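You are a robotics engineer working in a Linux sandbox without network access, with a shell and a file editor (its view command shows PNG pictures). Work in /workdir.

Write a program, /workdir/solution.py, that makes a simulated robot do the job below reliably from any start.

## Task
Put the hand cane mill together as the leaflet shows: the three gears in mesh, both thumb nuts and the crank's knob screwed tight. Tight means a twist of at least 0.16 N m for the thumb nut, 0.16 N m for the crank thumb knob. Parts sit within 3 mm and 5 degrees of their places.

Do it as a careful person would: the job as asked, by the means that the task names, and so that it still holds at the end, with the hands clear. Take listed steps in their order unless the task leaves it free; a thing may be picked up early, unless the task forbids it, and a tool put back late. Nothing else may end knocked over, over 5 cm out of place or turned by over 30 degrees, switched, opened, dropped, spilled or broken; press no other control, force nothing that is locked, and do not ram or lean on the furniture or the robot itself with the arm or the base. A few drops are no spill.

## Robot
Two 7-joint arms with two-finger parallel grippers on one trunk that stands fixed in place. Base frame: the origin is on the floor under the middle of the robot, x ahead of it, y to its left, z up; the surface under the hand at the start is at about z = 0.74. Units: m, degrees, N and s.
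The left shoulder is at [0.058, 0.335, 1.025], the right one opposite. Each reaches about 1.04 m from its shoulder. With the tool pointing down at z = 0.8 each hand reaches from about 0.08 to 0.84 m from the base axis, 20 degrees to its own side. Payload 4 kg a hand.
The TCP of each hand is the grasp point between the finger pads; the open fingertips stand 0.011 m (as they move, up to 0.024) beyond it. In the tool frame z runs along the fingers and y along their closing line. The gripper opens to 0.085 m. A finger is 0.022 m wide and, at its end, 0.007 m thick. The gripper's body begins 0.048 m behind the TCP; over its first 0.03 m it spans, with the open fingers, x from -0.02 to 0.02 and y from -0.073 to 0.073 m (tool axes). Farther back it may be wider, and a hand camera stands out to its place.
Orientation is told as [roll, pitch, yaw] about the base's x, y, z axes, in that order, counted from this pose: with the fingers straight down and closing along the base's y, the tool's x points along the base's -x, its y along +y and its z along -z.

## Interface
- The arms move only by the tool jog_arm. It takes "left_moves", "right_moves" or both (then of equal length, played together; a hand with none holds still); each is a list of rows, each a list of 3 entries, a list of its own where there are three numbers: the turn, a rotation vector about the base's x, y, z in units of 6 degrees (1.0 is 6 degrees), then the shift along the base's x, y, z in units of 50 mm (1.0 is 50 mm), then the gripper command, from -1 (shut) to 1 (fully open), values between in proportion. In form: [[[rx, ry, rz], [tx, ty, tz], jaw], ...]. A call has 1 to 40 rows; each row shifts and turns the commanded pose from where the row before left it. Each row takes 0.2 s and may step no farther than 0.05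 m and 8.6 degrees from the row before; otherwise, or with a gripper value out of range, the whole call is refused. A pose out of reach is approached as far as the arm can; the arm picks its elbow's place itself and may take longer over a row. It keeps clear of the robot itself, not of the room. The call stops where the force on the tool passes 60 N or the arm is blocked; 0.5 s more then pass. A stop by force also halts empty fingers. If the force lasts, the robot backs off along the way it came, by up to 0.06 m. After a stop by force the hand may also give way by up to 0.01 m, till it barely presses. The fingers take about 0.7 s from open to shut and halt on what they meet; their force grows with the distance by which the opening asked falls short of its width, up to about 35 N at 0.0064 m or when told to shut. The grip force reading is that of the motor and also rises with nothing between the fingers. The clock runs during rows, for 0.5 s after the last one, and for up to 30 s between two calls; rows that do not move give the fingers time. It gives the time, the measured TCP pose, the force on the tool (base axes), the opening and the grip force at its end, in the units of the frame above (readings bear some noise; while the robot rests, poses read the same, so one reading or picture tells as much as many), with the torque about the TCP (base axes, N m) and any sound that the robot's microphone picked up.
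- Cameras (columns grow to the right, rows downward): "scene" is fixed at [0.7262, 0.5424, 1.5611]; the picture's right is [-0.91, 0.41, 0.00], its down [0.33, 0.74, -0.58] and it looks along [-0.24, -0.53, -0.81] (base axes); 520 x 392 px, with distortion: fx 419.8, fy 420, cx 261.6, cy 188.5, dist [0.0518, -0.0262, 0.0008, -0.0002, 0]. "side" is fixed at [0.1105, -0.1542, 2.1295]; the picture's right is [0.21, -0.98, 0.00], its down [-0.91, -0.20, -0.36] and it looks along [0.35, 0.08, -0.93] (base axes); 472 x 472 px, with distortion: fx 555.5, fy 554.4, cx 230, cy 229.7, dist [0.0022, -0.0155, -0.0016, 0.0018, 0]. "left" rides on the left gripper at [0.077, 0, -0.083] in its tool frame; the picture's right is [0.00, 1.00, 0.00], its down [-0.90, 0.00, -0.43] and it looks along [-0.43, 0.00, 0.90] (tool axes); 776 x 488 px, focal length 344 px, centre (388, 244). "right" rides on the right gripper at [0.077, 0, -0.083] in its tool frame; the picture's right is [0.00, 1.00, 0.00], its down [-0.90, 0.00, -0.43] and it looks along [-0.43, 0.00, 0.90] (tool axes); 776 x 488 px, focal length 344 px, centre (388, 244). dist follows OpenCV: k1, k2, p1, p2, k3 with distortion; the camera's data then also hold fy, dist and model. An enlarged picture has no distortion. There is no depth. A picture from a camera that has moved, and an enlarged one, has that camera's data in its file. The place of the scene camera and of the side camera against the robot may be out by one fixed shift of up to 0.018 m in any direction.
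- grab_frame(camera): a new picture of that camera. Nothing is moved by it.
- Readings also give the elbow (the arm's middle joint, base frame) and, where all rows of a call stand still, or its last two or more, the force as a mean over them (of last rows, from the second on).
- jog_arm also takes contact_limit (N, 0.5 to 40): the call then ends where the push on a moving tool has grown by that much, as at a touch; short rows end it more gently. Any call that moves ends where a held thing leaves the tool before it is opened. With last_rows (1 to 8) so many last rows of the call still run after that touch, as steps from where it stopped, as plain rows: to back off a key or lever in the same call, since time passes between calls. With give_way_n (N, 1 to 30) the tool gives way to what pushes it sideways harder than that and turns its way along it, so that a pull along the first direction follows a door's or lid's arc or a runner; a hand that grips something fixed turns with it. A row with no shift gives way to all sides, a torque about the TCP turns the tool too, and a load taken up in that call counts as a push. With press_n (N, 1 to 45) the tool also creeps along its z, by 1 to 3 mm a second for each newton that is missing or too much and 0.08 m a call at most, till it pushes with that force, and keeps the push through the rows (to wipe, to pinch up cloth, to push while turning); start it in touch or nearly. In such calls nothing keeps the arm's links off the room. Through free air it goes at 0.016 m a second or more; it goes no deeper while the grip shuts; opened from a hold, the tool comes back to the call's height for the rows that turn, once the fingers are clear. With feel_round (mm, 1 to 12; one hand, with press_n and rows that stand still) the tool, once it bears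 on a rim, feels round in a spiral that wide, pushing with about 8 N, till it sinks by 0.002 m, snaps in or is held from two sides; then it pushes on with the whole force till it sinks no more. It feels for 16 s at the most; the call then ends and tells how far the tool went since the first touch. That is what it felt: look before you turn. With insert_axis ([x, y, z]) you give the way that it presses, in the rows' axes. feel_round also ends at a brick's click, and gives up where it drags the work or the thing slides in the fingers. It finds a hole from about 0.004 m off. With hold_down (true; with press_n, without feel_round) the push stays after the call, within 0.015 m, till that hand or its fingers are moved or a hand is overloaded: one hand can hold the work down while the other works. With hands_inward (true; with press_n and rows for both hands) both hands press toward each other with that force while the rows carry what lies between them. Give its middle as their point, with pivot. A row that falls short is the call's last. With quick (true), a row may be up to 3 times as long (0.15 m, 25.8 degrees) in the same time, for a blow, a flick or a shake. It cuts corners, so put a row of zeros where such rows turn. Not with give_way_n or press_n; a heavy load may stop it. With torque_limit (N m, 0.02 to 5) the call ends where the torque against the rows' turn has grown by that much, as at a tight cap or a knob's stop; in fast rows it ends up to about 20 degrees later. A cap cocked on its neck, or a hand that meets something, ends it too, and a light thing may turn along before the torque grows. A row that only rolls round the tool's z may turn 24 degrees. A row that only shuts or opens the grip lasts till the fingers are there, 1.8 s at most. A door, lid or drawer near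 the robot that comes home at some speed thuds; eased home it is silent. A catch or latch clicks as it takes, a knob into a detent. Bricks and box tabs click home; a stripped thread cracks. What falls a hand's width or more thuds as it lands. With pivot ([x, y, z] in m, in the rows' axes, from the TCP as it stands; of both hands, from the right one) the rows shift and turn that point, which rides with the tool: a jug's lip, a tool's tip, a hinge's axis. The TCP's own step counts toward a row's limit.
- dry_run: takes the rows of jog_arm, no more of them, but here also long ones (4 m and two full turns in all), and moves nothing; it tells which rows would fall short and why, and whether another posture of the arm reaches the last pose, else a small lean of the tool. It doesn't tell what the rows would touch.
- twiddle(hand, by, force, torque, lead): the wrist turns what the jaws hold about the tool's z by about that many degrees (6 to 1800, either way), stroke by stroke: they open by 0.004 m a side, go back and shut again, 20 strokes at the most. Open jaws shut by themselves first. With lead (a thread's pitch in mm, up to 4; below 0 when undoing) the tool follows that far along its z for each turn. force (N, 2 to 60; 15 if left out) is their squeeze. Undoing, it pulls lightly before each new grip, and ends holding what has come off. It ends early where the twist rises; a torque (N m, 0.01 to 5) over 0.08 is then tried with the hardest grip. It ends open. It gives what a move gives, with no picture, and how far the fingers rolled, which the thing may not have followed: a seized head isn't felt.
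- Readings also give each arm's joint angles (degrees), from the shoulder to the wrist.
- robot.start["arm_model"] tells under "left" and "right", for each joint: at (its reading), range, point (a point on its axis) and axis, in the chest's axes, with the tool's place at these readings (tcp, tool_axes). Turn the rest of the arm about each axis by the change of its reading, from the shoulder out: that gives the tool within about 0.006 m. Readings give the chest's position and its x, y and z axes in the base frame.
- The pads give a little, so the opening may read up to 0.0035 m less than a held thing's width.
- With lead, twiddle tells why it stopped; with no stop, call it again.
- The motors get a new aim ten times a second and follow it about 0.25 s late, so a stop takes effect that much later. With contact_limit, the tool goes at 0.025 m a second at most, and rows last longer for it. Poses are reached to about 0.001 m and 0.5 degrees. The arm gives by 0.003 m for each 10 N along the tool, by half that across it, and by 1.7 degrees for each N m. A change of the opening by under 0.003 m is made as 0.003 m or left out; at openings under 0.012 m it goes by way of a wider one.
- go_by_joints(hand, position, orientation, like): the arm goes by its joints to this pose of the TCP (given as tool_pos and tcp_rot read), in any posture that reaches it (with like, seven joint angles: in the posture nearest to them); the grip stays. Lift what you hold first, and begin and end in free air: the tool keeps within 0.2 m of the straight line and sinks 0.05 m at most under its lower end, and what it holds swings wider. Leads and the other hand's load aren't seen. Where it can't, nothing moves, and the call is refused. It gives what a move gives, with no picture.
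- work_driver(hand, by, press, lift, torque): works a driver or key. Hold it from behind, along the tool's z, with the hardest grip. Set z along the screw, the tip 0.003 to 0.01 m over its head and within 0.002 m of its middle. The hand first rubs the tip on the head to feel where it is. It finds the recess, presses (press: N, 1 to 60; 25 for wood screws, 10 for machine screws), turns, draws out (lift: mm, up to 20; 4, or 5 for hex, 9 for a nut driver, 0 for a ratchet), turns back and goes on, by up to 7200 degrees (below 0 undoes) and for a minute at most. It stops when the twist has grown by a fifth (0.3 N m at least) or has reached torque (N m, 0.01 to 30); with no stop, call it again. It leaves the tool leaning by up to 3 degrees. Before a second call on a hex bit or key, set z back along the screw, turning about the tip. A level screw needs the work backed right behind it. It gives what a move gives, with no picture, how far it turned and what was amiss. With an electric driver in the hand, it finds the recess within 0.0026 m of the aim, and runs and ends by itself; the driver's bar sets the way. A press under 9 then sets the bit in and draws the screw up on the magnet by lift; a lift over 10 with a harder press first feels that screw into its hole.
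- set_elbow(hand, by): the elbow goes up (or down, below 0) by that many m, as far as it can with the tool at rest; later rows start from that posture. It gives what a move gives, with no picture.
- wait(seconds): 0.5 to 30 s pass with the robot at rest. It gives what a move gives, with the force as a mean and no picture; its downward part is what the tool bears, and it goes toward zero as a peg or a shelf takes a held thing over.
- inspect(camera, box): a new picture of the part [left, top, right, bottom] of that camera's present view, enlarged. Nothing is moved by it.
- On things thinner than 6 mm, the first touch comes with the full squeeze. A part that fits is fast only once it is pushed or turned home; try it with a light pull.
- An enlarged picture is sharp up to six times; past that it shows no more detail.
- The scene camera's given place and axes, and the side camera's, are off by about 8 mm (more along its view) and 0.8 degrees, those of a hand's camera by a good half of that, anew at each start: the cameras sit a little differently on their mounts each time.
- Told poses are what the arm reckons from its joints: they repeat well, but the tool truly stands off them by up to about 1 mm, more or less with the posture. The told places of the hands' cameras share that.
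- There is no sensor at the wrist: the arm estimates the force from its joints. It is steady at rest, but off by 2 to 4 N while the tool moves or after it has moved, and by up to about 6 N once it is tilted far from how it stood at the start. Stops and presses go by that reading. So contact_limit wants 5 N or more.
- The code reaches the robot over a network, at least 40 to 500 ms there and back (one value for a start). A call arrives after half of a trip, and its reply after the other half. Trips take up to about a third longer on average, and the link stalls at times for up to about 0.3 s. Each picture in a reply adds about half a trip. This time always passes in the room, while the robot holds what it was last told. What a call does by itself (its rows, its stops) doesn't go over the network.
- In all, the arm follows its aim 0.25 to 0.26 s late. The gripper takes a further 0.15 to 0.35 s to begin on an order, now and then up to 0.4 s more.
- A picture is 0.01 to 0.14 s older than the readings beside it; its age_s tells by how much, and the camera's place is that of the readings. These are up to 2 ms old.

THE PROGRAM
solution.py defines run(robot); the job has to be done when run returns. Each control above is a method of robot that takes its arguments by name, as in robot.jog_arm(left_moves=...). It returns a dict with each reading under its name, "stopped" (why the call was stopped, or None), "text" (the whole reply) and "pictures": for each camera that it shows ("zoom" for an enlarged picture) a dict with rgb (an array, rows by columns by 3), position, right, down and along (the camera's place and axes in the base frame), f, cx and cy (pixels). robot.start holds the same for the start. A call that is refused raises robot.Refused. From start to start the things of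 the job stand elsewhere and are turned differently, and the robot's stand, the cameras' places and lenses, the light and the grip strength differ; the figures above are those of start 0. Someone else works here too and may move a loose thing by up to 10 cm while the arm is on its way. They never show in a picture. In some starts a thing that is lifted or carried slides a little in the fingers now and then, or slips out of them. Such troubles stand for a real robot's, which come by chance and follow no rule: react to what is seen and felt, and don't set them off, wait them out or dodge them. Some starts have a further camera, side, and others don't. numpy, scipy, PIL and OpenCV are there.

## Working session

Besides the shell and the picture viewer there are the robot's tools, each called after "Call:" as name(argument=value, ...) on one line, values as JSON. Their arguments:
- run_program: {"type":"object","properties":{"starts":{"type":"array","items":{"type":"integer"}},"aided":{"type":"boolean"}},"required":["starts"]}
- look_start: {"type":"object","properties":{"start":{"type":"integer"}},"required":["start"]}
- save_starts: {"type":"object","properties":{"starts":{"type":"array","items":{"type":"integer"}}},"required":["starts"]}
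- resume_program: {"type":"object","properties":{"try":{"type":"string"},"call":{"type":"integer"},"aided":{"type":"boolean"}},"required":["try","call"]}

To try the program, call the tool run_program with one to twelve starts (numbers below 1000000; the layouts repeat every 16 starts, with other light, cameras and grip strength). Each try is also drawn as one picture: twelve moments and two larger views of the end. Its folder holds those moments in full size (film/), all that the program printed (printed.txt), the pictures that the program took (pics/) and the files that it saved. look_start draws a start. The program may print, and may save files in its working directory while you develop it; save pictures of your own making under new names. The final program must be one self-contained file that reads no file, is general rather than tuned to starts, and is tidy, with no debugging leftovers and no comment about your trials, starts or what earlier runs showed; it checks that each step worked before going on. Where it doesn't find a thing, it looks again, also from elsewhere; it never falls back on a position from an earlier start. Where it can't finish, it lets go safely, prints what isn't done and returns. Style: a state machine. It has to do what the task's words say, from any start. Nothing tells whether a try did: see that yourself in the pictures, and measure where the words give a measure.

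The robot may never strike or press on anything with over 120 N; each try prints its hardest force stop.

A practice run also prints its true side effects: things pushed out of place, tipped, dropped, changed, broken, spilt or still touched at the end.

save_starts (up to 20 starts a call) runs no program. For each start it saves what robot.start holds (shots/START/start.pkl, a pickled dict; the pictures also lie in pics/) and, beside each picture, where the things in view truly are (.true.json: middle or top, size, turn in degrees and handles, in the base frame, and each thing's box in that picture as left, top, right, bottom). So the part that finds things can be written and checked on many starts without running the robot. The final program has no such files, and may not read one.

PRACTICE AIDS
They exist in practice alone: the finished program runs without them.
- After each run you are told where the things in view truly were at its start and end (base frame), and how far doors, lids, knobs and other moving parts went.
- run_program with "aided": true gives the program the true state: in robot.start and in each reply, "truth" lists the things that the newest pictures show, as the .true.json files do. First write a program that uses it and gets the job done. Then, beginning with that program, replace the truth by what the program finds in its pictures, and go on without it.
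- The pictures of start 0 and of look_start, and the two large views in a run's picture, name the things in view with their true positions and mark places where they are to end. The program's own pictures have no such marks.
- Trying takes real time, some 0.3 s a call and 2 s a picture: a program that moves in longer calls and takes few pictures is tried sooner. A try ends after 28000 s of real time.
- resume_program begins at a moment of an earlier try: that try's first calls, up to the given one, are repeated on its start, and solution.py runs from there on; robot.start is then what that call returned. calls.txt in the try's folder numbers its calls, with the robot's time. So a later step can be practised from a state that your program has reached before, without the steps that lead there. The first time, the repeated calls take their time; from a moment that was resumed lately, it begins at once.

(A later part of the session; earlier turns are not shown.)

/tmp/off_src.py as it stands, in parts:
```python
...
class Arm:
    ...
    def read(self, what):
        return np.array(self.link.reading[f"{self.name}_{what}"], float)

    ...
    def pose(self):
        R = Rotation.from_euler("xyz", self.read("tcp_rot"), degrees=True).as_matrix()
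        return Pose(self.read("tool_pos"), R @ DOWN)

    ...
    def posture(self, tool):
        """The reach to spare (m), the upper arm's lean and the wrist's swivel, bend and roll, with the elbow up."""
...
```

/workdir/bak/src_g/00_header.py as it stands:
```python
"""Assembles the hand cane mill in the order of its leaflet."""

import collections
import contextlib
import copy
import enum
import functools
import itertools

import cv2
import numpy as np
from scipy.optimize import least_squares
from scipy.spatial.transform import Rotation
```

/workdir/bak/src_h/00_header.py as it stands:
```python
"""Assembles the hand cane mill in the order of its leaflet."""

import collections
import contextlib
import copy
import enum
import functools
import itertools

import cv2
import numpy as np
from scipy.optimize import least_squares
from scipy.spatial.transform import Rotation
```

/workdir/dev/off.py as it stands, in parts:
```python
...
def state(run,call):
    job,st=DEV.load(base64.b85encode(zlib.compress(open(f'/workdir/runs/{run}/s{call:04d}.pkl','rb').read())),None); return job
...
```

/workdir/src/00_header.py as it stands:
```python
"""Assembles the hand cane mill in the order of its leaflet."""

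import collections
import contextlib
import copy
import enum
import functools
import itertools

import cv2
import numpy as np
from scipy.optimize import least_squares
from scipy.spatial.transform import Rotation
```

```bash
cd /workdir; sed -n 270,520p src/60_job.py
```

```text
            raise Trouble("the crank's counterweight is not between the fingers")
        self.steadier = arm
        return State.SCREW if self.threaded_on() else State.CARRY

    # ---- bringing it to its seat

    def on_carry(self):
        arm = self.arm
        if self.clearing:
            return State.SET_DOWN
        self.placing = self.planner.placing(arm, self.part, arm.hold, arm.span)
        DEV.log('placing', self.placing.cost, self.placing.drop * 1000)  #DEV
        if self.placing is NOWHERE:
            return State.PASS
        if self.step.kind is KNOB and not self.steadier:
            return State.STEADY
        self.seat = self.placing.tool @ arm.hold
        if not self.steadier:
            park(self.scene, arm.other)
        lookout = within_reach(arm, self.placing.tool.raised(self.step.entry * MM + LOOKOUT))
        if self.step.kind in KEYED:
            lookout = peeking(arm, lookout, self.seat.raised(12 * MM).p)
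        travel(self.scene, arm, lookout)
        if self.look_at_load():
            raise Trouble(f"the {self.part.kind.name} has shifted in the fingers")
        return State.AIM

    def on_aim(self):
        arm, step, scene, seat = self.arm, self.step, self.scene, self.seat
        held = [(self.part.shape, self.part.pose)]
        view = arm.look(seat.raised(step.entry * MM / 2).p, 0.07)
        fit = fit_pose(scene.mill(), scene.base, [view], stiffness((0.8, 0.8, 0.5), 0.03), 1.2, held)
        shift = fit.pose.p - scene.base.p
        DEV.log('mill', fit.support, shift * 1000); DEV.show('mill', view, [(scene.mill(), fit.pose)], held)  #DEV
        self.keying = 0.0
        if step.kind in KEYED:
            roller = scene.roller_under(seat)
            view = arm.look(seat.raised(12 * MM).p, 0.025)
            others = held + [(shape, pose.shifted(shift)) for shape, pose in scene.occluders(roller, self.part)]
            fit = refit_square(roller, shift, view, others)
            DEV.log('square', fit.support, fit.count, fit.pose.yaw, 'was', roller.pose.yaw, (fit.pose.p - roller.pose.p - shift) * 1000); DEV.show('square', view, [(SQUARES[roller.kind], fit.pose)], others)  #DEV
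            if fit.support > 0.35 and fit.count > 40:
                shift[:2] = (fit.pose.p - roller.pose.p)[:2]
                roller.pose = Pose(roller.pose.p, turn_z(fit.pose.yaw))
            self.keying = wrap(roller.pose.yaw - seat.yaw, 90)
        self.seat = seat.shifted(shift)
        entering = (self.seat.spun(self.keying) @ arm.hold.inverse()).raised(step.entry * MM)
        midway = within_reach(arm, entering.raised(LOOKOUT * 0.7))
        arm.follow(leg(arm.aim, midway, 0.03) + leg(midway, entering.raised(HOVER), 0.03))
        if self.look_at_load():
            raise Trouble(f"the {self.part.kind.name} has shifted in the fingers")
        return State.INSERT

    def height(self):
        """How far the part in the hand is above its seat."""
        return self.part.pose.p[2] - self.seat.p[2]

    def threaded_on(self):
        return self.step.kind in THREADED and over_seat(self.part, self.seat) and self.height() < THREAD_START

    def spin(self, degrees):
        """Turn the part in the hand about the upright."""
        arm = self.arm
        goal = arm.aim.turned(turn_z(degrees), (arm.aim @ arm.hold).p)
        count = 1 + int(abs(degrees) / 4)
        arm.follow([arm.aim.turned(turn_z(degrees * (k + 1) / count), (goal @ arm.hold).p) for k in range(count)])

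    def lower(self, height, enough, remedies):
        """Bring the part down to a height above its seat, trying the remedies where it catches above enough."""
        for remedy in [*remedies, None]:
            self.arm.feel(self.arm.aim.raised(height - self.height()), 8)
            DEV.log('down', 'left', self.height() * 1000, 'xy', (self.part.pose.p - self.seat.p)[:2] * 1000, 'force', self.arm.read('ft_force'))  #DEV
            if self.height() < enough:
                return
            if remedy:
                remedy()
        raise Trouble(f"the {self.part.kind.name} won't go down")

    def on_insert(self):
        arm, step = self.arm, self.step
        above = self.seat.spun(self.keying).raised((step.entry + 3) * MM)
        arm.settle(above @ arm.hold.inverse(), above.p, 0.5 * MM)
        feel_round = functools.partial(arm.press, 12, feel_round=3)
        remedies = [feel_round, feel_round]

        def wiggles(*turns):
            def wiggle(degrees):
                arm.move(arm.aim.raised(1.5 * MM))
                self.spin(degrees)
            return [functools.partial(wiggle, degrees) for degrees in turns]

        if step.kind in THREADED:
            self.lower(2 * MM, THREAD_START, remedies)
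            return State.SCREW
        if step.kind in KEYED:
            on_square = 12.5 * MM if step.kind is GEAR else 2 * MM
            self.lower(on_square, on_square + 2.5 * MM, wiggles(5, -10, 5) + remedies)
            overshoot = np.sign(self.keying) * min(abs(self.keying), SQUARE_PLAY)
            self.spin(wrap(self.seat.yaw - self.part.pose.yaw) - overshoot)
            self.spin(overshoot)
            remedies = wiggles(5, -10, 15, -20)
        if step.kind is BUSH:
            remedies.insert(0, functools.partial(arm.press, 25))
        drop = self.placing.drop
        self.lower(drop or -1.5 * MM, max(drop + 2 * MM, 5 * MM), remedies)
        return State.RELEASE

    def pinch_anew(self):
        """Let go of the nut on its thread, and take it again as squarely as the arm can."""
        arm = self.arm
        arm.set_jaws(arm.span + 2 * SIDE_ROOM)
        arm.move(most_upright(arm, arm.aim, arm.aim(arm.hold(self.part.shape.middle))), 0.01)
        arm.set_jaws(0)
        DEV.log('anew', angle_between(arm.pose.axis, -UP), arm.read('gripper_width') * 1000, (arm.pose(arm.hold(self.part.shape.middle)) - self.seat(self.part.shape.middle)) * 1000, arm.read('ft_force'))  #DEV
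        if not arm.pinching:
            raise Trouble(f"the {self.part.kind.name} is not between the fingers")

    def on_screw(self):
        """Run the nut down until it resists, give it a firm last turn, and feel whether it holds."""
        arm = self.arm
        arm.twiddle(120, TWISTS[0])
        for twist in TWISTS:
            self.pinch_anew()
            if arm.twiddle(1800, twist):
                opening = arm.opening
                arm.move(arm.aim.spun(-20))
                arm.move(arm.aim.spun(4))
                arm.set_jaws(0)
                arm.play([arm.aim.spun(3 * k) for k in (1, 2, 3, 4, 5, 6, 6, 6)])
                arm.set_jaws(opening)
                if arm.twiddle(90, twist):
                    self.part.tight = True
                    return State.RELEASE
        raise Trouble(f"the {self.part.kind.name} won't get tight")

    def on_release(self):
        self.let_go(self.arm)
        if self.steadier:
            self.let_go(self.steadier)
            self.steadier = None
        return State.PRESS if self.step.kind is BUSH else State.CHECK

    def on_press(self):
        """Push a bush home with the shut fingertips."""
        scene, top = self.scene, (self.scene.base @ self.step.seat).raised(BUSH_HEIGHT * MM).p
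        options = {arm: pressing(scene, arm, self.part, top + arm.bias) for arm in self.arms}
        self.arm = arm = min(options, key=lambda arm: options[arm].cost + 20 * (arm is not self.arm))
        tool = options[arm].tool
        if tool is None:
            raise Trouble("the bush can't be reached to press it")
        park(scene, arm.other)
        arm.set_jaws(0)
        travel(scene, arm, tool.raised(16 * MM))
        arm.feel(tool.raised(-3 * MM), 8)
        DEV.log('press touch', arm.name, (arm.pose.p - tool.p) * 1000, arm.read('ft_force'))  #DEV
        for newtons in (25, 35, 45, 45):
            arm.press(newtons, 10)
            DEV.log('pressed', (arm.pose.p - tool.p) * 1000, arm.read('ft_force'))  #DEV
            arm.move(tool.raised(max(arm.pose.p[2] - tool.p[2], 0) + 6 * MM), 0.005)
            arm.feel(tool.raised(-3 * MM), 8)
            DEV.log('press touch', (arm.pose.p - tool.p) * 1000, arm.read('ft_force'))  #DEV
            if arm.pose.p[2] - tool.p[2] < MM:
                break
        arm.move(arm.aim.raised(10 * MM), 0.01)
        arm.opening = 40
        arm.move(arm.aim.backed(STANDOFF - 20 * MM), 0.02)
        return State.CHECK

    def on_check(self):
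        """See whether the part sits in its place; where in doubt, look from two more sides."""
        scene, arm, part, step = self.scene, self.arm, self.part, self.step
        seat = scene.base @ step.seat
        seat = seat.spun(Pose(R=seat.R.T @ part.pose.R).yaw)
        middle, radius = seat(part.shape.middle), part.shape.radius * 1.2 + 25 * MM
        fit = sitting(scene, part, seat, step.entry, [arm.look(middle, radius)])
        if fit.support < 0.3 or fit.pose.p[2] - seat.p[2] > 2.5 * MM:
            part.pose = seat.raised(step.entry * MM / 2)
            arm.set_jaws(FULL_OPENING)
            views = [arm.look(middle, radius) for _ in look_around(scene, arm, middle, (0.25, 0.3), (35, 50), 2, part)]
            fit = sitting(scene, part, seat, step.entry, views)
        part.pose = fit.pose
        if fit.support < 0.25:
            scene.forget(part)
            raise Trouble(f"the {part.kind.name} is not in its place")
        if fit.pose.p[2] - seat.p[2] > 2.8 * MM or (step.kind in THREADED and not part.tight):
            self.part = None
            raise Trouble(f"the {part.kind.name} is not home")
        part.pose, part.step, part.margin = seat.spun(Pose(R=seat.R.T @ fit.pose.R).yaw), step, 1.2 * MM
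        if step.kind in KEYED:
            roller = scene.roller_under(seat)
            roller.pose = Pose(roller.pose.p, part.pose.R)
        self.troubles = self.searches = 0
        for arm in self.arms:
            arm.shunned = []
        return State.CHOOSE

    # ---- when something went wrong, and at the end

    def withdraw(self, arm):
        """Open an empty hand and draw it back, if it is close to anything."""
        P = arm.pose(fingers_shape(arm.width).skin)
        if any(thing.distance(P) < 20 * MM for thing in self.scene.things() + [arm.other.body]):
            arm.set_jaws(max(arm.opening, arm.span + 2 * SIDE_ROOM, arm.width + 4))
            arm.move(within_reach(arm, arm.aim.backed(STANDOFF)), 0.02)

    def on_recover(self):
        """Get the hands clear, and go on from where the part now is."""
        scene, part = self.scene, self.part
        if scene is None:
            return State.EXPLORE
        self.steadier, dropped = None, False
        for arm in sorted(self.arms, key=lambda arm: arm.load is not None):
            arm.play([arm.aim] * 3)
            if arm.load and not (arm.opening == 0 and arm.width > max(arm.span / 3, 2)):
                arm.load, dropped = None, True
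            if arm.load:
                self.arm, arm.span = arm, arm.span if arm.pinching else arm.width
            else:
                self.withdraw(arm)
        seat = self.step and scene.base @ self.step.seat
        if self.arm and self.arm.load:
            clear = seat.p[2] + self.step.entry * MM + 2 * HOVER if over_seat(part, seat) else part.pose.p[2] + HOVER
            self.arm.move(within_reach(self.arm, self.arm.aim.raised(max(clear - part.pose.p[2], 0))), 0.015)
            self.troubles_in_hand += 1
            return State.CARRY if self.troubles_in_hand % 4 else State.SET_DOWN
        if part in scene.parts and over_seat(part, seat):
            return State.CHECK
        if dropped and part in scene.parts:
            scene.forget(part)
        return State.SEEK if self.sought < len(scene.vacated) else State.CHOOSE

    def on_finish(self):
        """Leave nothing in the hands, take them clear of the work, and tell what isn't done."""
        for arm in self.arms if self.scene else ():
            with contextlib.suppress(Trouble, ValueError, IndexError):
                if arm.load:
                    self.arm, self.part = arm, arm.load
                    self.on_set_down()
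                self.withdraw(arm)
                park(self.scene, arm)
        for step in self.open_steps():
            print(f"not done: the {step.kind.name} is not fitted")
        return State.END


def run(robot):
    Job(robot).run()
```

```bash
cd /workdir; cat src/50_survey.py src/36_kinds.py src/22_gripper.py
```

```text
# ---------------------------------------------------------------- getting to know the room

TABLE_HEIGHT = 0.74
BASE_HEIGHT = 30 * MM
TALLEST_PART = 150 * MM
PARKED_JOINTS = [-34, 22, -17, 83, 6, 76, -3]


def parking_pose(arm):
    return Pose((0.48, 0.50 * arm.side, 1.03), turn_z(180 + 20 * arm.side) @ DOWN)


def park(scene, arm):
    if arm.pose.gap(parking_pose(arm))[0] > 0.03:
        travel(scene, arm, parking_pose(arm))
        DEV.log('parked', arm.name, arm.read('joint angles'))  #DEV
    if arm.folded:
        with contextlib.suppress(Trouble):
            arm.take_posture(PARKED_JOINTS)
        DEV.log('unfolded', arm.name, arm.read('joint angles'))  #DEV


def go_to_best(scene, arm, tools, costs):
    """Take the cheapest of these tool poses that is free and can be reached."""
    if arm.folded:
        with contextlib.suppress(NoWay):
            park(scene, arm)
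    costs = costs + arm.strain(tools) + 0.04 * angle_between(tools.R[..., 0], arm.pose.R[:, 0])
    things, failures = scene.things(arm.load) + [arm.other.body], 0
    for k in np.argsort(costs)[:min(np.isfinite(costs).sum(), 300)]:
        P = swept(arm.width, [tools[k]])
        if failures < 8 and not arm.flips(tools[k]) and all(thing.distance(P) > 22 * MM for thing in things):
            try:
                return travel(scene, arm, tools[k])
            except NoWay:
                failures += 1
    raise NoWay(f"the {arm.name} camera finds no place to look from")


def look_down(scene, arm, spot, height=0.33):
    """A whole picture from about straight above a spot."""
    tools = viewpoints(arm, spot, (height, height + 0.05), (0, 15, 30))
    cameras = tools @ arm.eye
    go_to_best(scene, arm, tools, 2 * angle_between(cameras.axis, -UP) + 100 * (cameras.p[:, 2] - spot[2]))
    return arm.look()


def look_around(scene, arm, target, distances, leans, count, ignoring=None):
    """Come to one viewpoint after another, well apart and with the target in plain sight."""
    tools = viewpoints(arm, target, distances, leans)
    eyes = (tools @ arm.eye).p
    costs = 100 * np.linalg.norm(eyes - target, axis=1)
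    for shape, pose in scene.occluders(ignoring):
        for offset in 12 * MM * np.array([(1, 0, 1), (-1, 0, 1), (0, 1, 1), (0, -1, 1)]):
            costs = costs + 15 * shape.hides(pose.local(eyes), pose.local(target + offset))
    for _ in range(count):
        go_to_best(scene, arm, tools, costs)
        yield
        costs = costs + 2 * np.maximum(40 - angle_between(eyes - target, arm.pose(arm.eye.p) - target), 0)


def wary(scene):
    """The scene while parts are unaccounted for: nothing may come as low as the tallest of them."""
    scene = copy.copy(scene)
    scene.clutter = scene.clutter + [Thing(TABLE, scene.base.raised(TALLEST_PART), 5)]
    return scene


def unexplored(base):
    scene = Scene(base)
    scene.clutter = [Thing(BACKGROUND, base, 5)]
    return wary(scene)


def find_base(arms):
    """Look over the table until the base shows."""
    left, right = arms
    scene = unexplored(Pose((0.75, 0, TABLE_HEIGHT + BASE_HEIGHT)))
    for arm, x, y in ((right, 0.62, -0.17), (right, 0.70, -0.40), (left, 0.62, 0.20), (right, 0.40, -0.17)):
        park(scene, arm.other)
        view = look_down(scene, arm, np.array([x, y, TABLE_HEIGHT]), 0.42)
        poses = [Pose((x, y, scene.base.p[2]), turn_z(yaw)) for yaw in range(-180, 180, 3)]
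        placings = best_placings([EdgeMap(view, 0.4, 2.5 * MM)], BASE, poses, grid_shifts(0.24, 0.005), 3, 0.03)
        fit = max((sight_base(view, pose) for _, pose in placings), key=lambda fit: fit.support)
        DEV.log('base', fit.support, fit.pose.p * 1000, fit.pose.yaw)  #DEV
        if fit.support > 0.4:
            return Pose((*fit.pose.p[:2], scene.base.p[2]), turn_z(fit.pose.yaw))
    raise Trouble("the mill's base is nowhere to be seen")


def calibrate(scene, arm):
    """Learn how the hand's camera truly sits, from its view of the pads and from views of the base."""
    calibration = Calibration(arm.mount, scene.base)
    arm.set_jaws(55)
    pads = arm.look(arm.pose((0.011, 0, -0.004)), 0.034), arm.pose, float(arm.read("gripper_width")) / MM
    arm.set_jaws(FULL_OPENING)
    target = scene.base.raised(0.02).p
    tools = viewpoints(arm, target, (0.28, 0.33), (0, 15, 30, 45), aside=-6)
    costs = 150 * np.linalg.norm(tools.p - target, axis=1)
    for _ in range(7):
        go_to_best(scene, arm, tools, costs)
        view = arm.look(target, 0.115)
        calibration.note_base(view, sight_base(view, scene.base), CLOSE_SIGHT)
        costs = costs + 1.5 * np.maximum(35 - angle_between(tools.axis, arm.pose.axis), 0)
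        costs = costs + 0.3 * np.maximum(50 - angle_between(tools.R[..., 1], arm.pose.R[:, 1]), 0)
        if len(calibration.sightings) >= 4 and calibration.solve() < 3:
            calibration.note_pads(*pads)
            if (calibration.anchors or len(calibration.sightings) >= 6) and calibration.solve() < 3:
                return calibration
            calibration.anchors.clear()
    raise Trouble(f"the {arm.name} camera can't be calibrated")


def survey(scene, arm, offset=0.0):
    """Pictures from above of this arm's side of the table."""
    views = []
    for k, y in enumerate((0, -0.22, -0.44) if arm.side < 0 else (0.22, 0.44)):
        for x in (-0.24, -0.04, 0.16)[::1 if k % 2 else -1]:
            views.append(look_down(scene, arm, scene.base((x - offset, y + offset, -BASE_HEIGHT))))
    return views
# ---------------------------------------------------------------- kinds of part and the leaflet's steps

Grip = collections.namedtuple("Grip", "tool hold width cost opening")
ALL_ROUND = range(0, 360, 15)
ANY_PITCH = sorted({sign * pitch for sign in (-1, 1)
                    for pitch in (0, 4, 7, 10, 15, 22, 30, 38, 45, 60, 75, 90, 105, 120, 135, 150, 165, 180)})[1:]
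SMALL_PITCH = (0, -5, 5, -10, 10, -20, 20)
SIDEWAYS = (-105, -90, -75, -60, 60, 75, 90, 105)
SIDE_ROOM, LEAST_SIDE_ROOM = 5, 2.5
LETTING_GO = 3
MAKESHIFT = 320


def grips(point, width, depth, spins=ALL_ROUND, pitches=ANY_PITCH, rolls=(0,), cost=0, aside=0):
    """Ways to pinch a part at a point, with the fingertips reaching past it by depth (mm).

    A pitch turns the tool about its closing line; a roll has the pads meet the faces askew.
    """
    found, point, offset = [], np.array(point) * MM, np.array([aside, 0, depth - tip_reach(width)]) * MM
    for spin, pitch, roll in itertools.product(spins, pitches, rolls):
        R = turn_z(spin) @ turn((0, 1, 0), pitch) @ DOWN
        tool = Pose(point + R @ offset, R).turned(turn(R[:, 0], roll), point)
        found.append(Grip(tool, tool.inverse(), width, cost + 2 * abs(roll), width + 2 * SIDE_ROOM))
    return found


def face_grips(point, width, depth, cost=MAKESHIFT):
    """Ways to pinch a part by two faces that lie across its axis."""
    lengthwise = Pose(np.array(point) * MM, turn((1, 0, 0), 90))
    return [grip._replace(tool=lengthwise @ grip.tool, hold=grip.hold @ lengthwise.inverse())
            for grip in grips((0, 0, 0), width, depth, (0, 180), range(0, 360, 10), cost=cost)]


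def corner_grips(point, width, spins=ALL_ROUND):
    """Ways to pinch a part with the corners of the pads, where the hand has to lean past something."""
    return [grip for aside in (-7, 7)
            for grip in grips(point, width, 2, spins, ALL_ROUND, cost=MAKESHIFT + 10, aside=aside)]


class Looks:
    """How a kind of part shows when it lies about.

    rests: the tilts (degrees) in which it lies on a level top; leans: further tilts, against an edge
    spins: the turns about its own axis that a search has to tell apart
    faint: whether its edges have to be picked out by its colour
    """

    def __init__(self, tint, rests, leans, spins=(0,), faint=False):
        self.tint, self.rests, self.leans, self.spins = tint, rests, leans, spins
        self.edge_tint = tint if faint else None


class Kind:
    """One kind of part.

    period: the turn about its axis after which it looks the same (0 for a round part)
    drop: from how far above its seat (mm) it may be let go
    margin: how far the hands keep away from it while it lies about (mm)
    """

    def __init__(self, name, shape, count, looks, grips, period=0, drop=0, margin=2.5, heavy=False):
        self.name, self.shape, self.count, self.looks, self.grips = name, shape, count, looks, grips
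        self.period, self.drop, self.margin, self.heavy = period, drop, margin, heavy
        self.tools = Pose.stack([grip.tool for grip in grips])
        self.holds = Pose.stack([grip.hold for grip in grips])
        self.costs = np.array([grip.cost for grip in grips], float)

    @functools.lru_cache(maxsize=None)
    def admits(self, index):
        """Whether the part leaves the opened gripper room to come to this grip."""
        grip = self.grips[index]
        skin = gripper_shape(grip.opening).skin
        if any(self.shape.distance(grip.tool.backed(d * MM)(skin)).min() < MM for d in (0, 20)):
            return False
        return self.shape.distance(grip.hold.inverse()(gripper_shape(grip.width).skin)).min() > -0.7 * MM


def roller_grips(square_middle):
    """By the square, by the neck, across the drum, or by the drum's two end faces."""
    return (grips((0, 0, square_middle), 10, 7, range(0, 360, 90), cost=4) + grips((0, 0, 84), 14, 5)
            + grips((0, 0, 47), 44, 12, cost=6) + grips((0, 0, 47), 44, 7, range(0, 360, 10), SIDEWAYS, cost=12)
            + face_grips((0, 0, 46), 60, -9.5, cost=16))


def thumb_grips(head_middle, top):
    return (grips((0, 0, head_middle), 30, 6) + grips((0, 0, head_middle), 30, 2, cost=8)
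            + corner_grips((0, 0, head_middle), 30) + face_grips((0, 0, top / 2), top, 0))


RED, GREEN, ORANGE = Tint(3, 18, (0.3, 1)), Tint(138, 25, (0.3, 1)), Tint(28, 14, (0.6, 1))
BRASS, STEEL, BLACK = Tint(38, 22, (0.3, 1)), Tint(saturation=(0, 0.2), value=(0.3, 1)), Tint(value=(0, 0.33))
ROLLER_LOOKS = Looks(STEEL, (0, 90), (74, 82, 98, 106))
THUMB_LEANS = (15, 30, 45, 60, 75, 90, 120, 145, 165)

GUIDE = Kind("cane guide", guide_shape(), 1, Looks(RED, (0, 90), (60, 75, 105, 120), faint=True),
             grips((0, 0, 53), 6, 8, (0, 180)) + grips((0, 0, 48), 32, 8, (90, 270), cost=6)
             + grips((0, 0, 11), 6, 8, (0, 180), cost=15)
             + [grip for z in (31, 14, 48) for depth in (2, 0.7)
                for grip in grips((0, 0, z), 32, depth, (90, 270), cost=21 - 3 * depth + 0.2 * abs(z - 31))]
             + corner_grips((0, 0, 31), 32, (90, 270)) + face_grips((0, 0, 31), 62, 1),
             period=180, drop=2)
BUSH = Kind("bronze bush", bush_shape(), 3, Looks(BRASS, (0, 180, 70, 90), (18, 36, 54, 112, 135, 160)),
            grips((0, 0, 15.5), 28, 6) + grips((0, 0, 15.5), 28, 2.5, cost=5) + grips((0, 0, 5.5), 20, 3.5, cost=8)
            + corner_grips((0, 0, 15.5), 28) + corner_grips((0, 0, 5.5), 20) + face_grips((0, 0, 9.75), 20, -2),
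            drop=5)
SHORT_ROLLER = Kind("short roller", roller_shape(110), 2, ROLLER_LOOKS, roller_grips(100), 90, 3, 5, heavy=True)
LONG_ROLLER = Kind("long roller", roller_shape(122.5, 134), 1, ROLLER_LOOKS, roller_grips(110), 90, 3, 5, heavy=True)
SLEEVE = Kind("spacer sleeve", sleeve_shape(), 2, Looks(BLACK, (0, 90), (70, 80)),
              grips((0, 0, 58), 18, 9) + grips((0, 0, 35), 18, 7, cost=6) + grips((0, 0, 12), 18, 9, cost=6)
              + [grip for z in (58, 35, 12) for grip in grips((0, 0, z), 18, 4, ALL_ROUND, SIDEWAYS, cost=18)]
              + corner_grips((0, 0, 35), 18) + face_grips((0, 0, 35), 70, 2),
              drop=12, margin=4)
BRIDGE = Kind("mill bridge", bridge_shape(), 1, Looks(GREEN, (0,), (8, 16), (0, 90, 180, 270)),
              grips((0, 0, 5), 58, 4.5, (90, 270), SMALL_PITCH, (0, -4, 4, -7, 7, -10, 10))
              + grips((0, 0, 5), 58, 2, (90, 270), SMALL_PITCH, (0, -4, 4), cost=10)
              + [grip for y in (-50, 0, 50)
                 for grip in corner_grips((0, y, 5), 58, (90, 270)) + face_grips((0, y, 5), 10, -15)],
              period=360, drop=6)
NUT = Kind("thumb nut", thumb_shape(14.8, 8, 4, 14, 4.3), 2, Looks(STEEL, (0, 180), THUMB_LEANS), thumb_grips(9, 14))
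GEAR = Kind("brass gear", gear_shape(), 3, Looks(BRASS, (0, 180), (14, 28, 45, 90, 145, 165), (0, 7.5, 15, 22.5)),
            grips((0, 0, 16), 22, 4.5) + grips((0, 0, 16), 22, 1, cost=8)
            + grips((0, 0, 5), 54, 4, range(0, 360, 30), cost=20)
            + corner_grips((0, 0, 16), 22) + corner_grips((0, 0, 5), 54, range(0, 360, 30))
            + face_grips((0, 0, 5), 10, -14),
            period=90, drop=3)
CRANK = Kind("mill crank", crank_shape(), 1, Looks(STEEL, (0,), (15, 80, 95), (90, 270)),
             grips((0, 0, 6), 24, 4.5, (90, 270), SMALL_PITCH, (0, -4, 4))
             + grips((0, 28, 7), 16, 4, (90, 270), cost=20) + grips((0, -35, 7), 16, 4, (90, 270), cost=30)
             + grips((*HANDLE, 40), 18, 9, (0, 180), cost=40) + corner_grips((*HANDLE, 35), 18)
             + [grip for y in (-48, -30, 28) for grip in face_grips((0, y, 7.35), 7, 6)],
             period=360, drop=2)
KNOB = Kind("crank thumb knob", thumb_shape(15.15, 8.5, 6, 18, 3.4), 1, Looks(BLACK, (0, 180), THUMB_LEANS),
            thumb_grips(12, 18))

ROLLERS, KEYED, THREADED = [LONG_ROLLER, SHORT_ROLLER], [GEAR, CRANK], [NUT, KNOB]
FAMILIES = ([BRIDGE], [GEAR], [GUIDE], [BUSH], [SLEEVE], ROLLERS, [CRANK], [KNOB], [NUT])
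KINDS = [kind for family in FAMILIES for kind in family]
SQUARES = {SHORT_ROLLER: square_shape(110), LONG_ROLLER: square_shape(122.5, 134), GEAR: gear_bore_shape()}

# seat: the part's place on the base; entry: how far above it (mm) the part first meets the mill;
# period: the turn about its axis after which the seat is the same (0 where any turn will do).
Step = collections.namedtuple("Step", "kind seat entry period")

STEPS = (
    [Step(GUIDE, SLOT, 10, 180)]
    + [Step(BUSH, at_mm(*at, -11.5), 11.5, 0) for at in HOLES]
    + [Step(kind, at_mm(*at, -8), 16, 0) for kind, at in zip((SHORT_ROLLER, SHORT_ROLLER, LONG_ROLLER), HOLES)]
    + [Step(SLEEVE, at_mm(*at, 0), 98, 0) for at in STUDS]
    + [Step(BRIDGE, at_mm(0, 0, 70), 56, 360)]
    + [Step(NUT, at_mm(*at, 80), 18, 0) for at in STUDS]
    + [Step(GEAR, at_mm(*at, 82, yaw), entry, 90) for at, yaw, entry in zip(HOLES[::-1], (0, 24.5, 5.5), (44, 20, 20))]
    + [Step(CRANK, at_mm(*HOLES[2], 104), 22, 360), Step(KNOB, at_mm(*HOLES[2], 116), 10, 0)]
)


# ---------------------------------------------------------------- the gripper (sizes in mm)

DOWN = np.diag([-1.0, 1.0, -1.0])
FULL_OPENING = 85


def tip_reach(width):
    """How far the fingertips stand beyond the TCP at this opening."""
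    return np.sqrt(57.15 ** 2 - (width / 2 - 5.5) ** 2) - 32.6


@functools.lru_cache(maxsize=None)
def fingers_shape(width):
    s, tip, half = Shape(), tip_reach(width), width / 2
    for side in (-1, 1):
        def across(inner, outer):
            return side * inner, side * outer
        s.solids += [Block((-11, 11), across(half, half + 7.5), (tip - 37.5, tip)),
                     Block((-9, 9), across(half + 7.5, half + 13.5), (tip - 37.5, tip - 6)),
                     Block((-18, 18), across(half + 4, half + 32), (tip - 52, tip - 34)),
                     Block((-20, 20), across(half, half / 2 + 51), (tip - 70, tip - 52))]
    return s


@functools.lru_cache(maxsize=None)
def gripper_shape(width):
    s = Shape()
    body = [Block((-22, 22), (-73, 73), (-112, -50)), Rod(47, -355, -72),
            Block((30, 97), (-24, 24), (-140, -76)), Block((-57, -28), (-19, 19), (-120, -78)),
            Block((35, 82), (-47, 47), (-162, -136))]
    fingers = fingers_shape(width).solids
    s.solids = fingers + body
    s.skin = np.vstack([solid.skin((4 if k % 4 < 2 else 7) * MM) for k, solid in enumerate(fingers)]
                       + [solid.skin(14 * MM) for solid in body])
    return s


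def turning_hand_shape():
    """The room that a hand sweeps while it turns the knob, from the knob's seat."""
    s = Shape()
    s.solids = [Rod(37, 6, 45), Rod(57, 40, 65), Rod(76, 58, 200), Rod(100, 104, 200)]
    return s


TURNING_HAND = turning_hand_shape()


def pad_faces_shape(width):
    """The light sides of the two pads, which the hand's own camera sees."""
    s, tip = Shape(1.0), tip_reach(width)
    for side in (-1, 1):
        inner, outer = side * (width / 2 + 1.2), side * (width / 2 + 6.6)
        s.spacing = 1.0
        for y in (inner, outer):
            s.line((11, y, tip - 36.5), (11, y, tip - 8))
        s.spacing = 0.2
        s.line((11, inner + side * 0.7, tip - 37.5), (11, outer - side * 0.7, tip - 37.5))
        s.solids.append(Block((-11, 10), (inner, outer), (tip - 37, tip - 1)))
    return s
```

```bash
cd /workdir; dev/lg.sh 027_start178 895 935 'xxxx' 260; cat dev/lg.sh; cat dev/off.py; cat dev/build.py
```

```text
898 refit 0.69 [-1.01 -0.93 -0.16] [-0.01 -0.01 0.03]
901 shut 21.70 [38.90] [-0.04 -0.03 -0.41] [2.70 1.40 1.80]
905 parked right [-0.60 22.10 31.90 84.60 -11.70 76.70 13.60]
906    held same 0.72 410 [0.12 -0.30 0.26] [0.17 -0.03 0.12] moved 0.72 412 [0.11 -0.32 0.28] [0.23 -0.03 0.16]
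906 == CARRY brass gear cpu 257
906 placing 12.50 0.00
909    held same 0.75 411 [0.54 -0.03 0.63] [-0.37 1.50 0.92] moved 0.75 410 [0.54 -0.03 0.68] [-0.35 1.60 0.92]
909 == AIM brass gear cpu 257
910 mill 0.51 [1.34 1.13 0.16]
911 square 0.76 140 -135.76 was 133.92 [-0.79 -0.63 -0.92]
913    held same 0.79 410 [0.11 -0.04 -0.09] [0.15 0.09 0.02] moved 0.79 410 [0.12 -0.05 -0.11] [0.18 0.10 0.04]
913 == INSERT brass gear cpu 258
917 down left 12.92 xy [-24.08 24.80] force [0.30 0.40 -1.00]
920 down left 8.13 xy [-23.26 23.48] force [-0.20 -0.80 -1.50]
923 down left 7.18 xy [-23.04 22.26] force [0.30 -1.20 0.00]
926 down left 6.84 xy [-22.55 22.04] force [-1.70 -0.60 0.60]
929 down left -1.39 xy [-22.55 21.32] force [0.40 0.90 0.30]
929 == RELEASE brass gear cpu 258
931 == CHECK brass gear cpu 258
932 sitting 0.04 543 [-0.24 -0.64 0.26] yaw -165.80 higher 0.07 [0.29 -0.20 21.28]
#!/bin/bash
# lg.sh RUN FROM TO [exclude-regex] [width]
awk -v a=${2:-0} -v b=${3:-99999} '$1+0>=a && $1+0<=b' /workdir/runs/$1/log.txt | grep -Ev "${4:-zzzz}" | cut -c1-${5:-230} | sed -E 's/^([0-9]+) [0-9]+s/\1/'
import sys,glob,os,types,zlib,base64,json
import numpy as np
np.set_printoptions(precision=3,suppress=True,linewidth=160)
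src=''
for f in sorted(glob.glob('/workdir/src/*.py')):
    src+=open(f).read()
    if f.endswith('00_header.py'): src+=open('/workdir/dev/devlib.py').read()
open('/tmp/off_src.py','w').write(src)
exec(compile(src,'/tmp/off_src.py','exec'))
DEV.f=sys.stdout; DEV.show=lambda *a,**k:None
from PIL import Image
def state(run,call):
    job,st=DEV.load(base64.b85encode(zlib.compress(open(f'/workdir/runs/{run}/s{call:04d}.pkl','rb').read())),None); return job
def overlay(view,items,scale=1,crop=False,others=()):
    im=cv2.resize(view.rgb,None,fx=scale,fy=scale,interpolation=cv2.INTER_CUBIC).copy(); U=[]
    for s,pose in items:
        P,T=view.visible_edges(s,pose,others)
        uv=(view.project(pose(P))+0.5)*scale-0.5; U.append(uv)
        for u in uv: cv2.circle(im,(int(round(u[0]*8)),int(round(u[1]*8))),5,(255,0,255),-1,cv2.LINE_AA,3)
    if crop and sum(map(len,U)):
        U=np.vstack(U); a=np.maximum(U.min(0)-25,0).astype(int); b=(U.max(0)+25).astype(int); im=im[a[1]:b[1],a[0]:b[0]]
    return im
def sheet(ims,cols,out='/tmp/a.png',width=None):
    rows=[]
    for i in range(0,len(ims),cols):
        r=ims[i:i+cols]; h=max(x.shape[0] for x in r)
        rows.append(np.hstack([np.pad(x,((0,h-x.shape[0]),(0,2),(0,0))) for x in r]))
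    w=max(r.shape[1] for r in rows)
    M=np.vstack([np.pad(r,((0,2),(0,w-r.shape[1]),(0,0))) for r in rows])
    if width and M.shape[1]>width: M=cv2.resize(M,None,fx=width/M.shape[1],fy=width/M.shape[1],interpolation=cv2.INTER_AREA)
    Image.fromarray(M).save(out)
import sys,glob,os,zlib,base64
A=sys.argv[1:]; final='final' in A
out=''
for f in sorted(glob.glob('/workdir/src/*.py')):
    t=open(f).read()
    if final: t=''.join(l for l in t.splitlines(True) if not l.rstrip().endswith('#DEV'))
    out+=t
    if f.endswith('00_header.py') and not final: out+=open('/workdir/dev/devlib.py').read()
if not final:
    out+='\n\ndef run(robot):\n    try: Job(robot).run()\n    except SystemExit: pass\n'
if 'resume' in A:
    run,call=A[A.index('resume')+1:][:2]
    blob=base64.b85encode(zlib.compress(open(f'/workdir/runs/{run}/s{int(call):04d}.pkl','rb').read()))
    out+=f'\n\nBLOB={blob!r}\ndef resume(job,state): DEV.first=state; job.run()\ndef run(robot):\n    try: resume(*DEV.load(BLOB,robot))\n    except SystemExit: pass\n'
for a in A:
    if a.endswith('.py'): out+='\n\n'+open(a).read()
    if a.startswith('stop='): out+='\nDEV.stop=%s\n'%a[5:]
open('/workdir/solution.py','w').write(out.rstrip()+'\n'); compile(out,'solution.py','exec'); print(out.count('\n'),'lines',len(out),'bytes')
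```

```bash
cd /workdir; cat dev/devlib.py; sed -n '905,935p' runs/027_start178/calls.txt | cut -c1-260; grep -n "^91[0-9] " runs/027_start178/log.txt | cut -c1-400 | head -30; ls runs/027_start178 | head -20
```

```text
# ---- development aids
import pickle, time, io, base64, zlib
class Dev:
    def __init__(s): s.f=None; s.n=0; s.t=0; s.calls=0; s.t0=time.process_time(); s.truth={}; s.stop=99; s.verbose=False; s.states=True
    def log(s,*a):
        if s.f is None: s.f=open('log.txt','w')
        def f(x):
            if isinstance(x,(float,np.floating)): return '%.2f'%x
            if isinstance(x,np.ndarray): return '['+' '.join('%.2f'%v for v in x.ravel())+']'
            return str(x)
        s.f.write('%d %.0fs '%(s.calls,s.t)+' '.join(map(f,a))+'\n'); s.f.flush()
    def called(s,control,arguments,reply):
        s.calls+=1; s.t=reply.get('t',s.t)
        for t in reply.get('truth',[]): s.truth[t['name'],tuple(t['centre'])]=t
        special=control=='twiddle' or any(k in arguments for k in('press_n','torque_limit','give_way_n'))
        if special or s.verbose and control=='jog_arm':
            s.log('   text',control,' | '.join(l for l in reply['text'].split('\n') if not l.startswith(('left_','right_','chest','t:','truth')))[:330])
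        elif reply.get('stopped') and 'changed by as much' not in str(reply['stopped']): s.log('   stopped',control,str(reply['stopped'])[:200])
        for k in reply:
            if ('sound' in k or 'heard' in k) and reply[k]: s.log('   SOUND',k,reply[k])
        if control=='dry_run' and any('fall short' in k for k in reply): s.log('   dry',reply['text'][:300].replace('\n',' | '))
    def show(s,tag,view,items,others=()):
        im=view.rgb.copy()
        for shape,pose in items:
            for u in view.project(pose(view.visible_edges(shape,pose,others)[0])):
                cv2.circle(im,(int(round(u[0]*8)),int(round(u[1]*8))),5,(255,0,255),-1,cv2.LINE_AA,3)
        cv2.putText(im,'%d %s'%(s.calls,tag),(4,22),0,.75,(255,255,0),2)
        cv2.imwrite('o%04d_%s.jpg'%(s.calls,tag.replace(' ','_')),im[...,::-1],[1,85])
    def joints(s,arm):
        sp,ln,sw,b,r=arm.posture(arm.pose); s.log('   joints',arm.name,arm.read('joint angles'),'model spare',sp*1000,'swivel',sw,'bend',b,'roll',r*arm.side)
    def names(s):
        N={k:v for k,v in globals().items() if isinstance(v,(type,Shape,Kind,Placing)) and getattr(v,'__module__',__name__)==__name__}
        for k,st in enumerate(STEPS): N['step%d'%k]=st
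        for k in KINDS: N['shape '+k.name]=k.shape; N['looks '+k.name]=k.looks
        return N
    def save(s,job,state):
        N={id(v):k for k,v in s.names().items()}
        class P(pickle.Pickler):
            def persistent_id(p,o):
                if o is job.link.robot: return 'robot'
                if isinstance(o,Planner): return None
                if isinstance(o,np.ndarray) and o.dtype==np.uint8 and o.size>1e5: return 'none'
                if isinstance(o,np.ndarray) and o.dtype==np.float32 and o.size>1e5: return 'none'
                return N.get(id(o))
        pl=getattr(job,'planner',None); keep=pl and pl.checked
        if pl: pl.checked={}
        with open('s%04d.pkl'%s.calls,'wb') as f: P(f).dump((job,state.name,s.calls))
        if pl: pl.checked=keep
    def load(s,blob,robot):
        Grip.__new__.__defaults__=(None,)
        N=s.names(); N['robot']=robot; N['none']=None
        class U(pickle.Unpickler):
            def persistent_load(u,k): return N[k]
        job,state,s.calls=U(io.BytesIO(zlib.decompress(base64.b85decode(blob)))).load()
        fresh=Job.__new__(Job); s.patch(job)
        return job,State[state]
    def patch(s,job): job.__dict__.setdefault("clearing",False)
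    def enter(s,job,state):
        s.log('==',state.name,job.step.kind.name if job.step and state.name!='CHOOSE' else '','cpu %.0f'%(time.process_time()-s.t0))
        if job.scene and s.states: s.save(job,state)
        if state.name=='CHOOSE' and job.scene and len(job.scene.seated())>=s.stop: raise SystemExit
    def survey(s,views,base,tag='survey'):
        pickle.dump(dict(views=[(cv2.imencode('.png',v.rgb)[1],v.told.p,v.told.R,v.f,v.centre,v.mount.error.p,v.mount.error.R,v.blockers[0][1].p,v.blockers[0][1].R) for v in views],base=(base.p,base.R),truth=list(s.truth.values())),open('%s%04d.pkl'%(tag,s.calls),'wb'))
DEV=Dev()


905 2028.3 s jog_arm
906 2028.6 s inspect
907 2029.1 s dry_run
908 2034.4 s jog_arm
909 2034.7 s inspect
910 2035.2 s inspect
911 2036.0 s inspect
912 2039.6 s jog_arm
913 2039.8 s inspect
914 2041.2 s jog_arm
915 2042.6 s jog_arm
916 2044.0 s jog_arm
917 2046.3 s jog_arm
918 2049.7 s jog_arm
919 2051.1 s jog_arm
920 2052.7 s jog_arm
921 2054.0 s jog_arm
922 2055.6 s jog_arm
923 2057.1 s jog_arm
924 2058.5 s jog_arm
925 2060.2 s jog_arm
926 2061.8 s jog_arm
927 2063.2 s jog_arm
928 2065.2 s jog_arm
929 2066.9 s jog_arm
930 2068.3 s jog_arm
931 2070.8 s jog_arm
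932 2071.1 s inspect
933 2073.5 s jog_arm
934 2073.8 s dry_run
935 2077.2 s jog_arm
559:910 2034s mill 0.51 [1.34 1.13 0.16]
560:911 2034s square 0.76 140 -135.76 was 133.92 [-0.79 -0.63 -0.92]
561:913 2040s    held same 0.79 410 [0.11 -0.04 -0.09] [0.15 0.09 0.02] moved 0.79 410 [0.12 -0.05 -0.11] [0.18 0.10 0.04]
562:913 2040s == INSERT brass gear cpu 258
563:917 2046s down left 12.92 xy [-24.08 24.80] force [0.30 0.40 -1.00]
calls.txt
exam0098.pkl
exam0131.pkl
exam0169.pkl
exam0214.pkl
exam0260.pkl
exam0308.pkl
exam0366.pkl
exam0395.pkl
exam0441.pkl
exam0472.pkl
exam0520.pkl
exam0551.pkl
exam0582.pkl
exam0630.pkl
exam0680.pkl
exam0713.pkl
exam0749.pkl
exam0782.pkl
exam0882.pkl
```

```bash
cd /workdir/dev; cat > t70.py <<'EOF'
from off import *
for call in (906,909,913,929,931):
    job=state('027_start178',call); a=job.arm
    print(call,a.name,'joints',a.read('joint angles'),'pose',a.pose.p*1000,'aim',a.aim.p*1000,'axis',a.pose.axis,'posture',a.posture(a.pose),'elbow',a.read('elbow'))
    print('   seat',job.seat.p*1000, 'part',job.part.pose.p*1000,'keying',job.keying)
print(job.link.reading['arm_model']['left']['range'] if 'range' in job.link.reading['arm_model']['left'] else job.link.reading['arm_model']['left'].keys())
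job=state('027_start178',913); print(job.link.reading['text'] if 'text' in job.link.reading else '')
job=state('027_start178',929); print(job.link.reading['text'] if 'text' in job.link.reading else '')
EOF
python3 t70.py; cd ..; dev/lg.sh 027_start178 790 897 'held|refit|exam' 200
```

```text
906 left joints [-16.7  71.9 -41.3  78.6 -21.7  79.3  15.2] pose [430.4  65.3 870.8] aim [430.594  65.571 871.075] axis [-0.625 -0.722 -0.297] posture (np.float64(0.16527928479629928), np.float64(64.09001842497985), np.float64(43.29842724884664), np.float64(89.95065019143067), np.float64(31.752441517374123)) elbow [0.44  0.451 1.159]
   seat [ 610.347 -210.316  851.384] part [402.04   40.878 861.597] keying 35.34295158114449
909 left joints [ 49.8  50.2  -1.3  46.8  16.1  66.7 -45.3] pose [ 578.  -180.2  968.1] aim [ 578.211 -179.882  968.621] axis [ 0.365 -0.068 -0.928] posture (np.float64(0.05502818843114898), np.float64(51.24021914457996), np.float64(22.78157081444846), np.float64(68.5711604921894), np.float64(-48.180858292037726)) elbow [0.273 0.086 1.294]
   seat [ 610.347 -210.316  851.384] part [ 587.257 -181.849  930.159] keying 35.34295158114449
913 left joints [ 53.6  73.1   8.7   1.2  12.5 102.1 -78.4] pose [ 574.8 -184.2  940.2] aim [ 574.8 -184.2  940.2] axis [ 0.31   0.174 -0.935] posture (np.float64(-0.004272682549612439), np.float64(73.92869516523929), np.float64(27.8735805376354), np.float64(102.55880586198893), np.float64(-78.5369420425172)) elbow [0.304 0.009 1.146]
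   seat [ 610.899 -209.815  851.544] part [ 582.424 -179.783  902.226] keying 38.67112662053296
929 left joints [ 53.6  56.9   5.1  47.7  13.9  62.4 -58.1] pose [ 579.  -188.4  888. ] aim [ 578.89  -188.07   887.844] axis [ 0.368 -0.003 -0.93 ] posture (np.float64(0.056423326117303385), np.float64(57.95273170595662), np.float64(26.31110058373965), np.float64(65.12427793486775), np.float64(-63.47117214348471)) elbow [0.273 0.049 1.254]
   seat [ 610.899 -209.815  851.544] part [ 588.347 -188.497  850.155] keying 38.67112662053296
931 left joints [ 55.7  50.9   5.2  46.3  13.8  70.  -57.9] pose [ 549.9 -187.9  962.3] aim [ 549.574 -187.921  962.289] axis [ 0.368 -0.003 -0.93 ] posture (np.float64(0.053007763034216615), np.float64(52.1051062369625), np.float64(25.146731346880383), np.float64(72.52983707230683), np.float64(-62.693767054947784)) elbow [0.249 0.063 1.289]
   seat [ 610.899 -209.815  851.544] part [ 588.347 -188.497  850.155] keying 38.67112662053296
[[-175.0, 175.0], [-126.0, 126.0], [-175.0, 175.0], [2.0, 145.0], [-175.0, 175.0], [-117.0, 117.0], [-175.0, 175.0]]
2.65 times; it has an f, cx and cy of its own
t: 2066.9
left_tool_pos: [0.579, -0.1884, 0.888]
left_tcp_rot: [0.9, 21.6, -178.1]
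left_ft_force: [0.4, 0.9, 0.3]
left_mean force: [0.37, 0.82, 0.18]
left_moment: [-0.1, 0.07, -0.16]
left_gripper_width: 0.0217
left_grip_force: 38.6
left_joint angles: [53.6, 56.9, 5.1, 47.7, 13.9, 62.4, -58.1]
left_elbow: [0.273, 0.049, 1.254]
right_tool_pos: [0.4797, -0.5004, 1.0299]
right_tcp_rot: [0.0, -0.1, 160.3]
right_ft_force: [2.9, -0.5, 0.2]
right_mean force: [2.93, -0.46, 0.24]
right_moment: [0.22, 0.49, 0.21]
right_gripper_width: 0.0608
right_grip_force: 0.2
right_joint angles: [-0.6, 22.1, 31.9, 84.6, -11.7, 76.7, 13.6]
right_elbow: [0.221, -0.338, 1.4129]
left joints allow a turn about the tool's z of: [250.0, -130.0]
chest position: [0.0001, -0.0001, 1.0248]
chest axes: [[1.0, 0.0, 0.0], [0.0, 1.0, 0.0], [0.0, 0.0, 1.0]]
791 == CARRY brass gear cpu 201
791 placing 1.83 0.00
792 DROP brass gear CARRY at [610.35 -210.32 942.38] base [628.31 -179.29 769.38]
793    SOUND heard thud
794 == RECOVER brass gear cpu 201
798 == CHECK brass gear cpu 201
799 sitting 0.06 563 [-0.01 -0.37 -0.31] yaw 4.25 higher 0.07 [-0.03 -0.21 5.97]
806 sitting 0.04 1100 [0.12 -0.09 -0.03] yaw 2.83 higher 0.05 [0.11 -0.35 17.27]
806 TROUBLE the brass gear is not in its place
806 == RECOVER brass gear cpu 203
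808 == SEEK brass gear cpu 203
820   search brass gear lying [0.09 0.00 0.00 0.00 0.00 0.00 0.00 0.00] cpu 205
820   search brass gear leaning [0.09 0.09 0.06 0.03 0.01 0.01 0.00 0.00 0.00 0.00] cpu 213
820   search brass gear tumbled [0.21 0.10 0.10 0.10 0.09 0.09 0.09 0.08 0.07 0.06] cpu 227
822 parked right [-26.00 20.90 -5.50 83.60 2.00 75.60 0.60]
842 parked left [-35.70 22.20 -20.00 83.20 7.70 75.90 -4.80]
853 parked right [-1.80 21.80 30.00 84.80 -11.00 76.40 12.80]
858 parked right [-3.10 21.60 27.70 84.60 -10.00 76.30 11.50]
873   search brass gear lying [0.19 0.18 0.10 0.00 0.00 0.00 0.00 0.00] cpu 230
873   search brass gear leaning [0.56 0.56 0.55 0.19 0.18 0.10 0.01 0.00 0.00 0.00] cpu 245
873 found brass gear 0.56 [533.54 -418.19 774.27] tilt 91.18
873 == CHOOSE  cpu 245
873 plan brass gear right cost 92.56 width 54 64 lean 8.56 at [533.54 -418.19 774.27] tilt 91.18
873 == EXAMINE brass gear cpu 251
882    identify b 0.70 488 t90 | b 0.70 487 t90 | b 0.66 439 t90 | b 0.14 -68 t29 | b 0.13 -76 t44 | b 0.12 -89 t0 | b 0.11 -110 t0
882    squares brass gear [0.90 0.41 0.35]
882 plan brass gear right cost 92.91 width 54 64 lean 9.13 at [533.60 -418.49 774.86] tilt 90.36
882 == TAKE brass gear cpu 256
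889 shut 53.60 [38.50] [-0.01 -0.08 -0.05] [0.70 -1.30 0.90]
891 == CARRY brass gear cpu 256
891 placing inf 0
891 == PASS brass gear cpu 256
891 meeting 22.78 22 [403.58 42.03 861.90] [0.00 0.26 -0.97] [-0.62 -0.72 -0.30]
```

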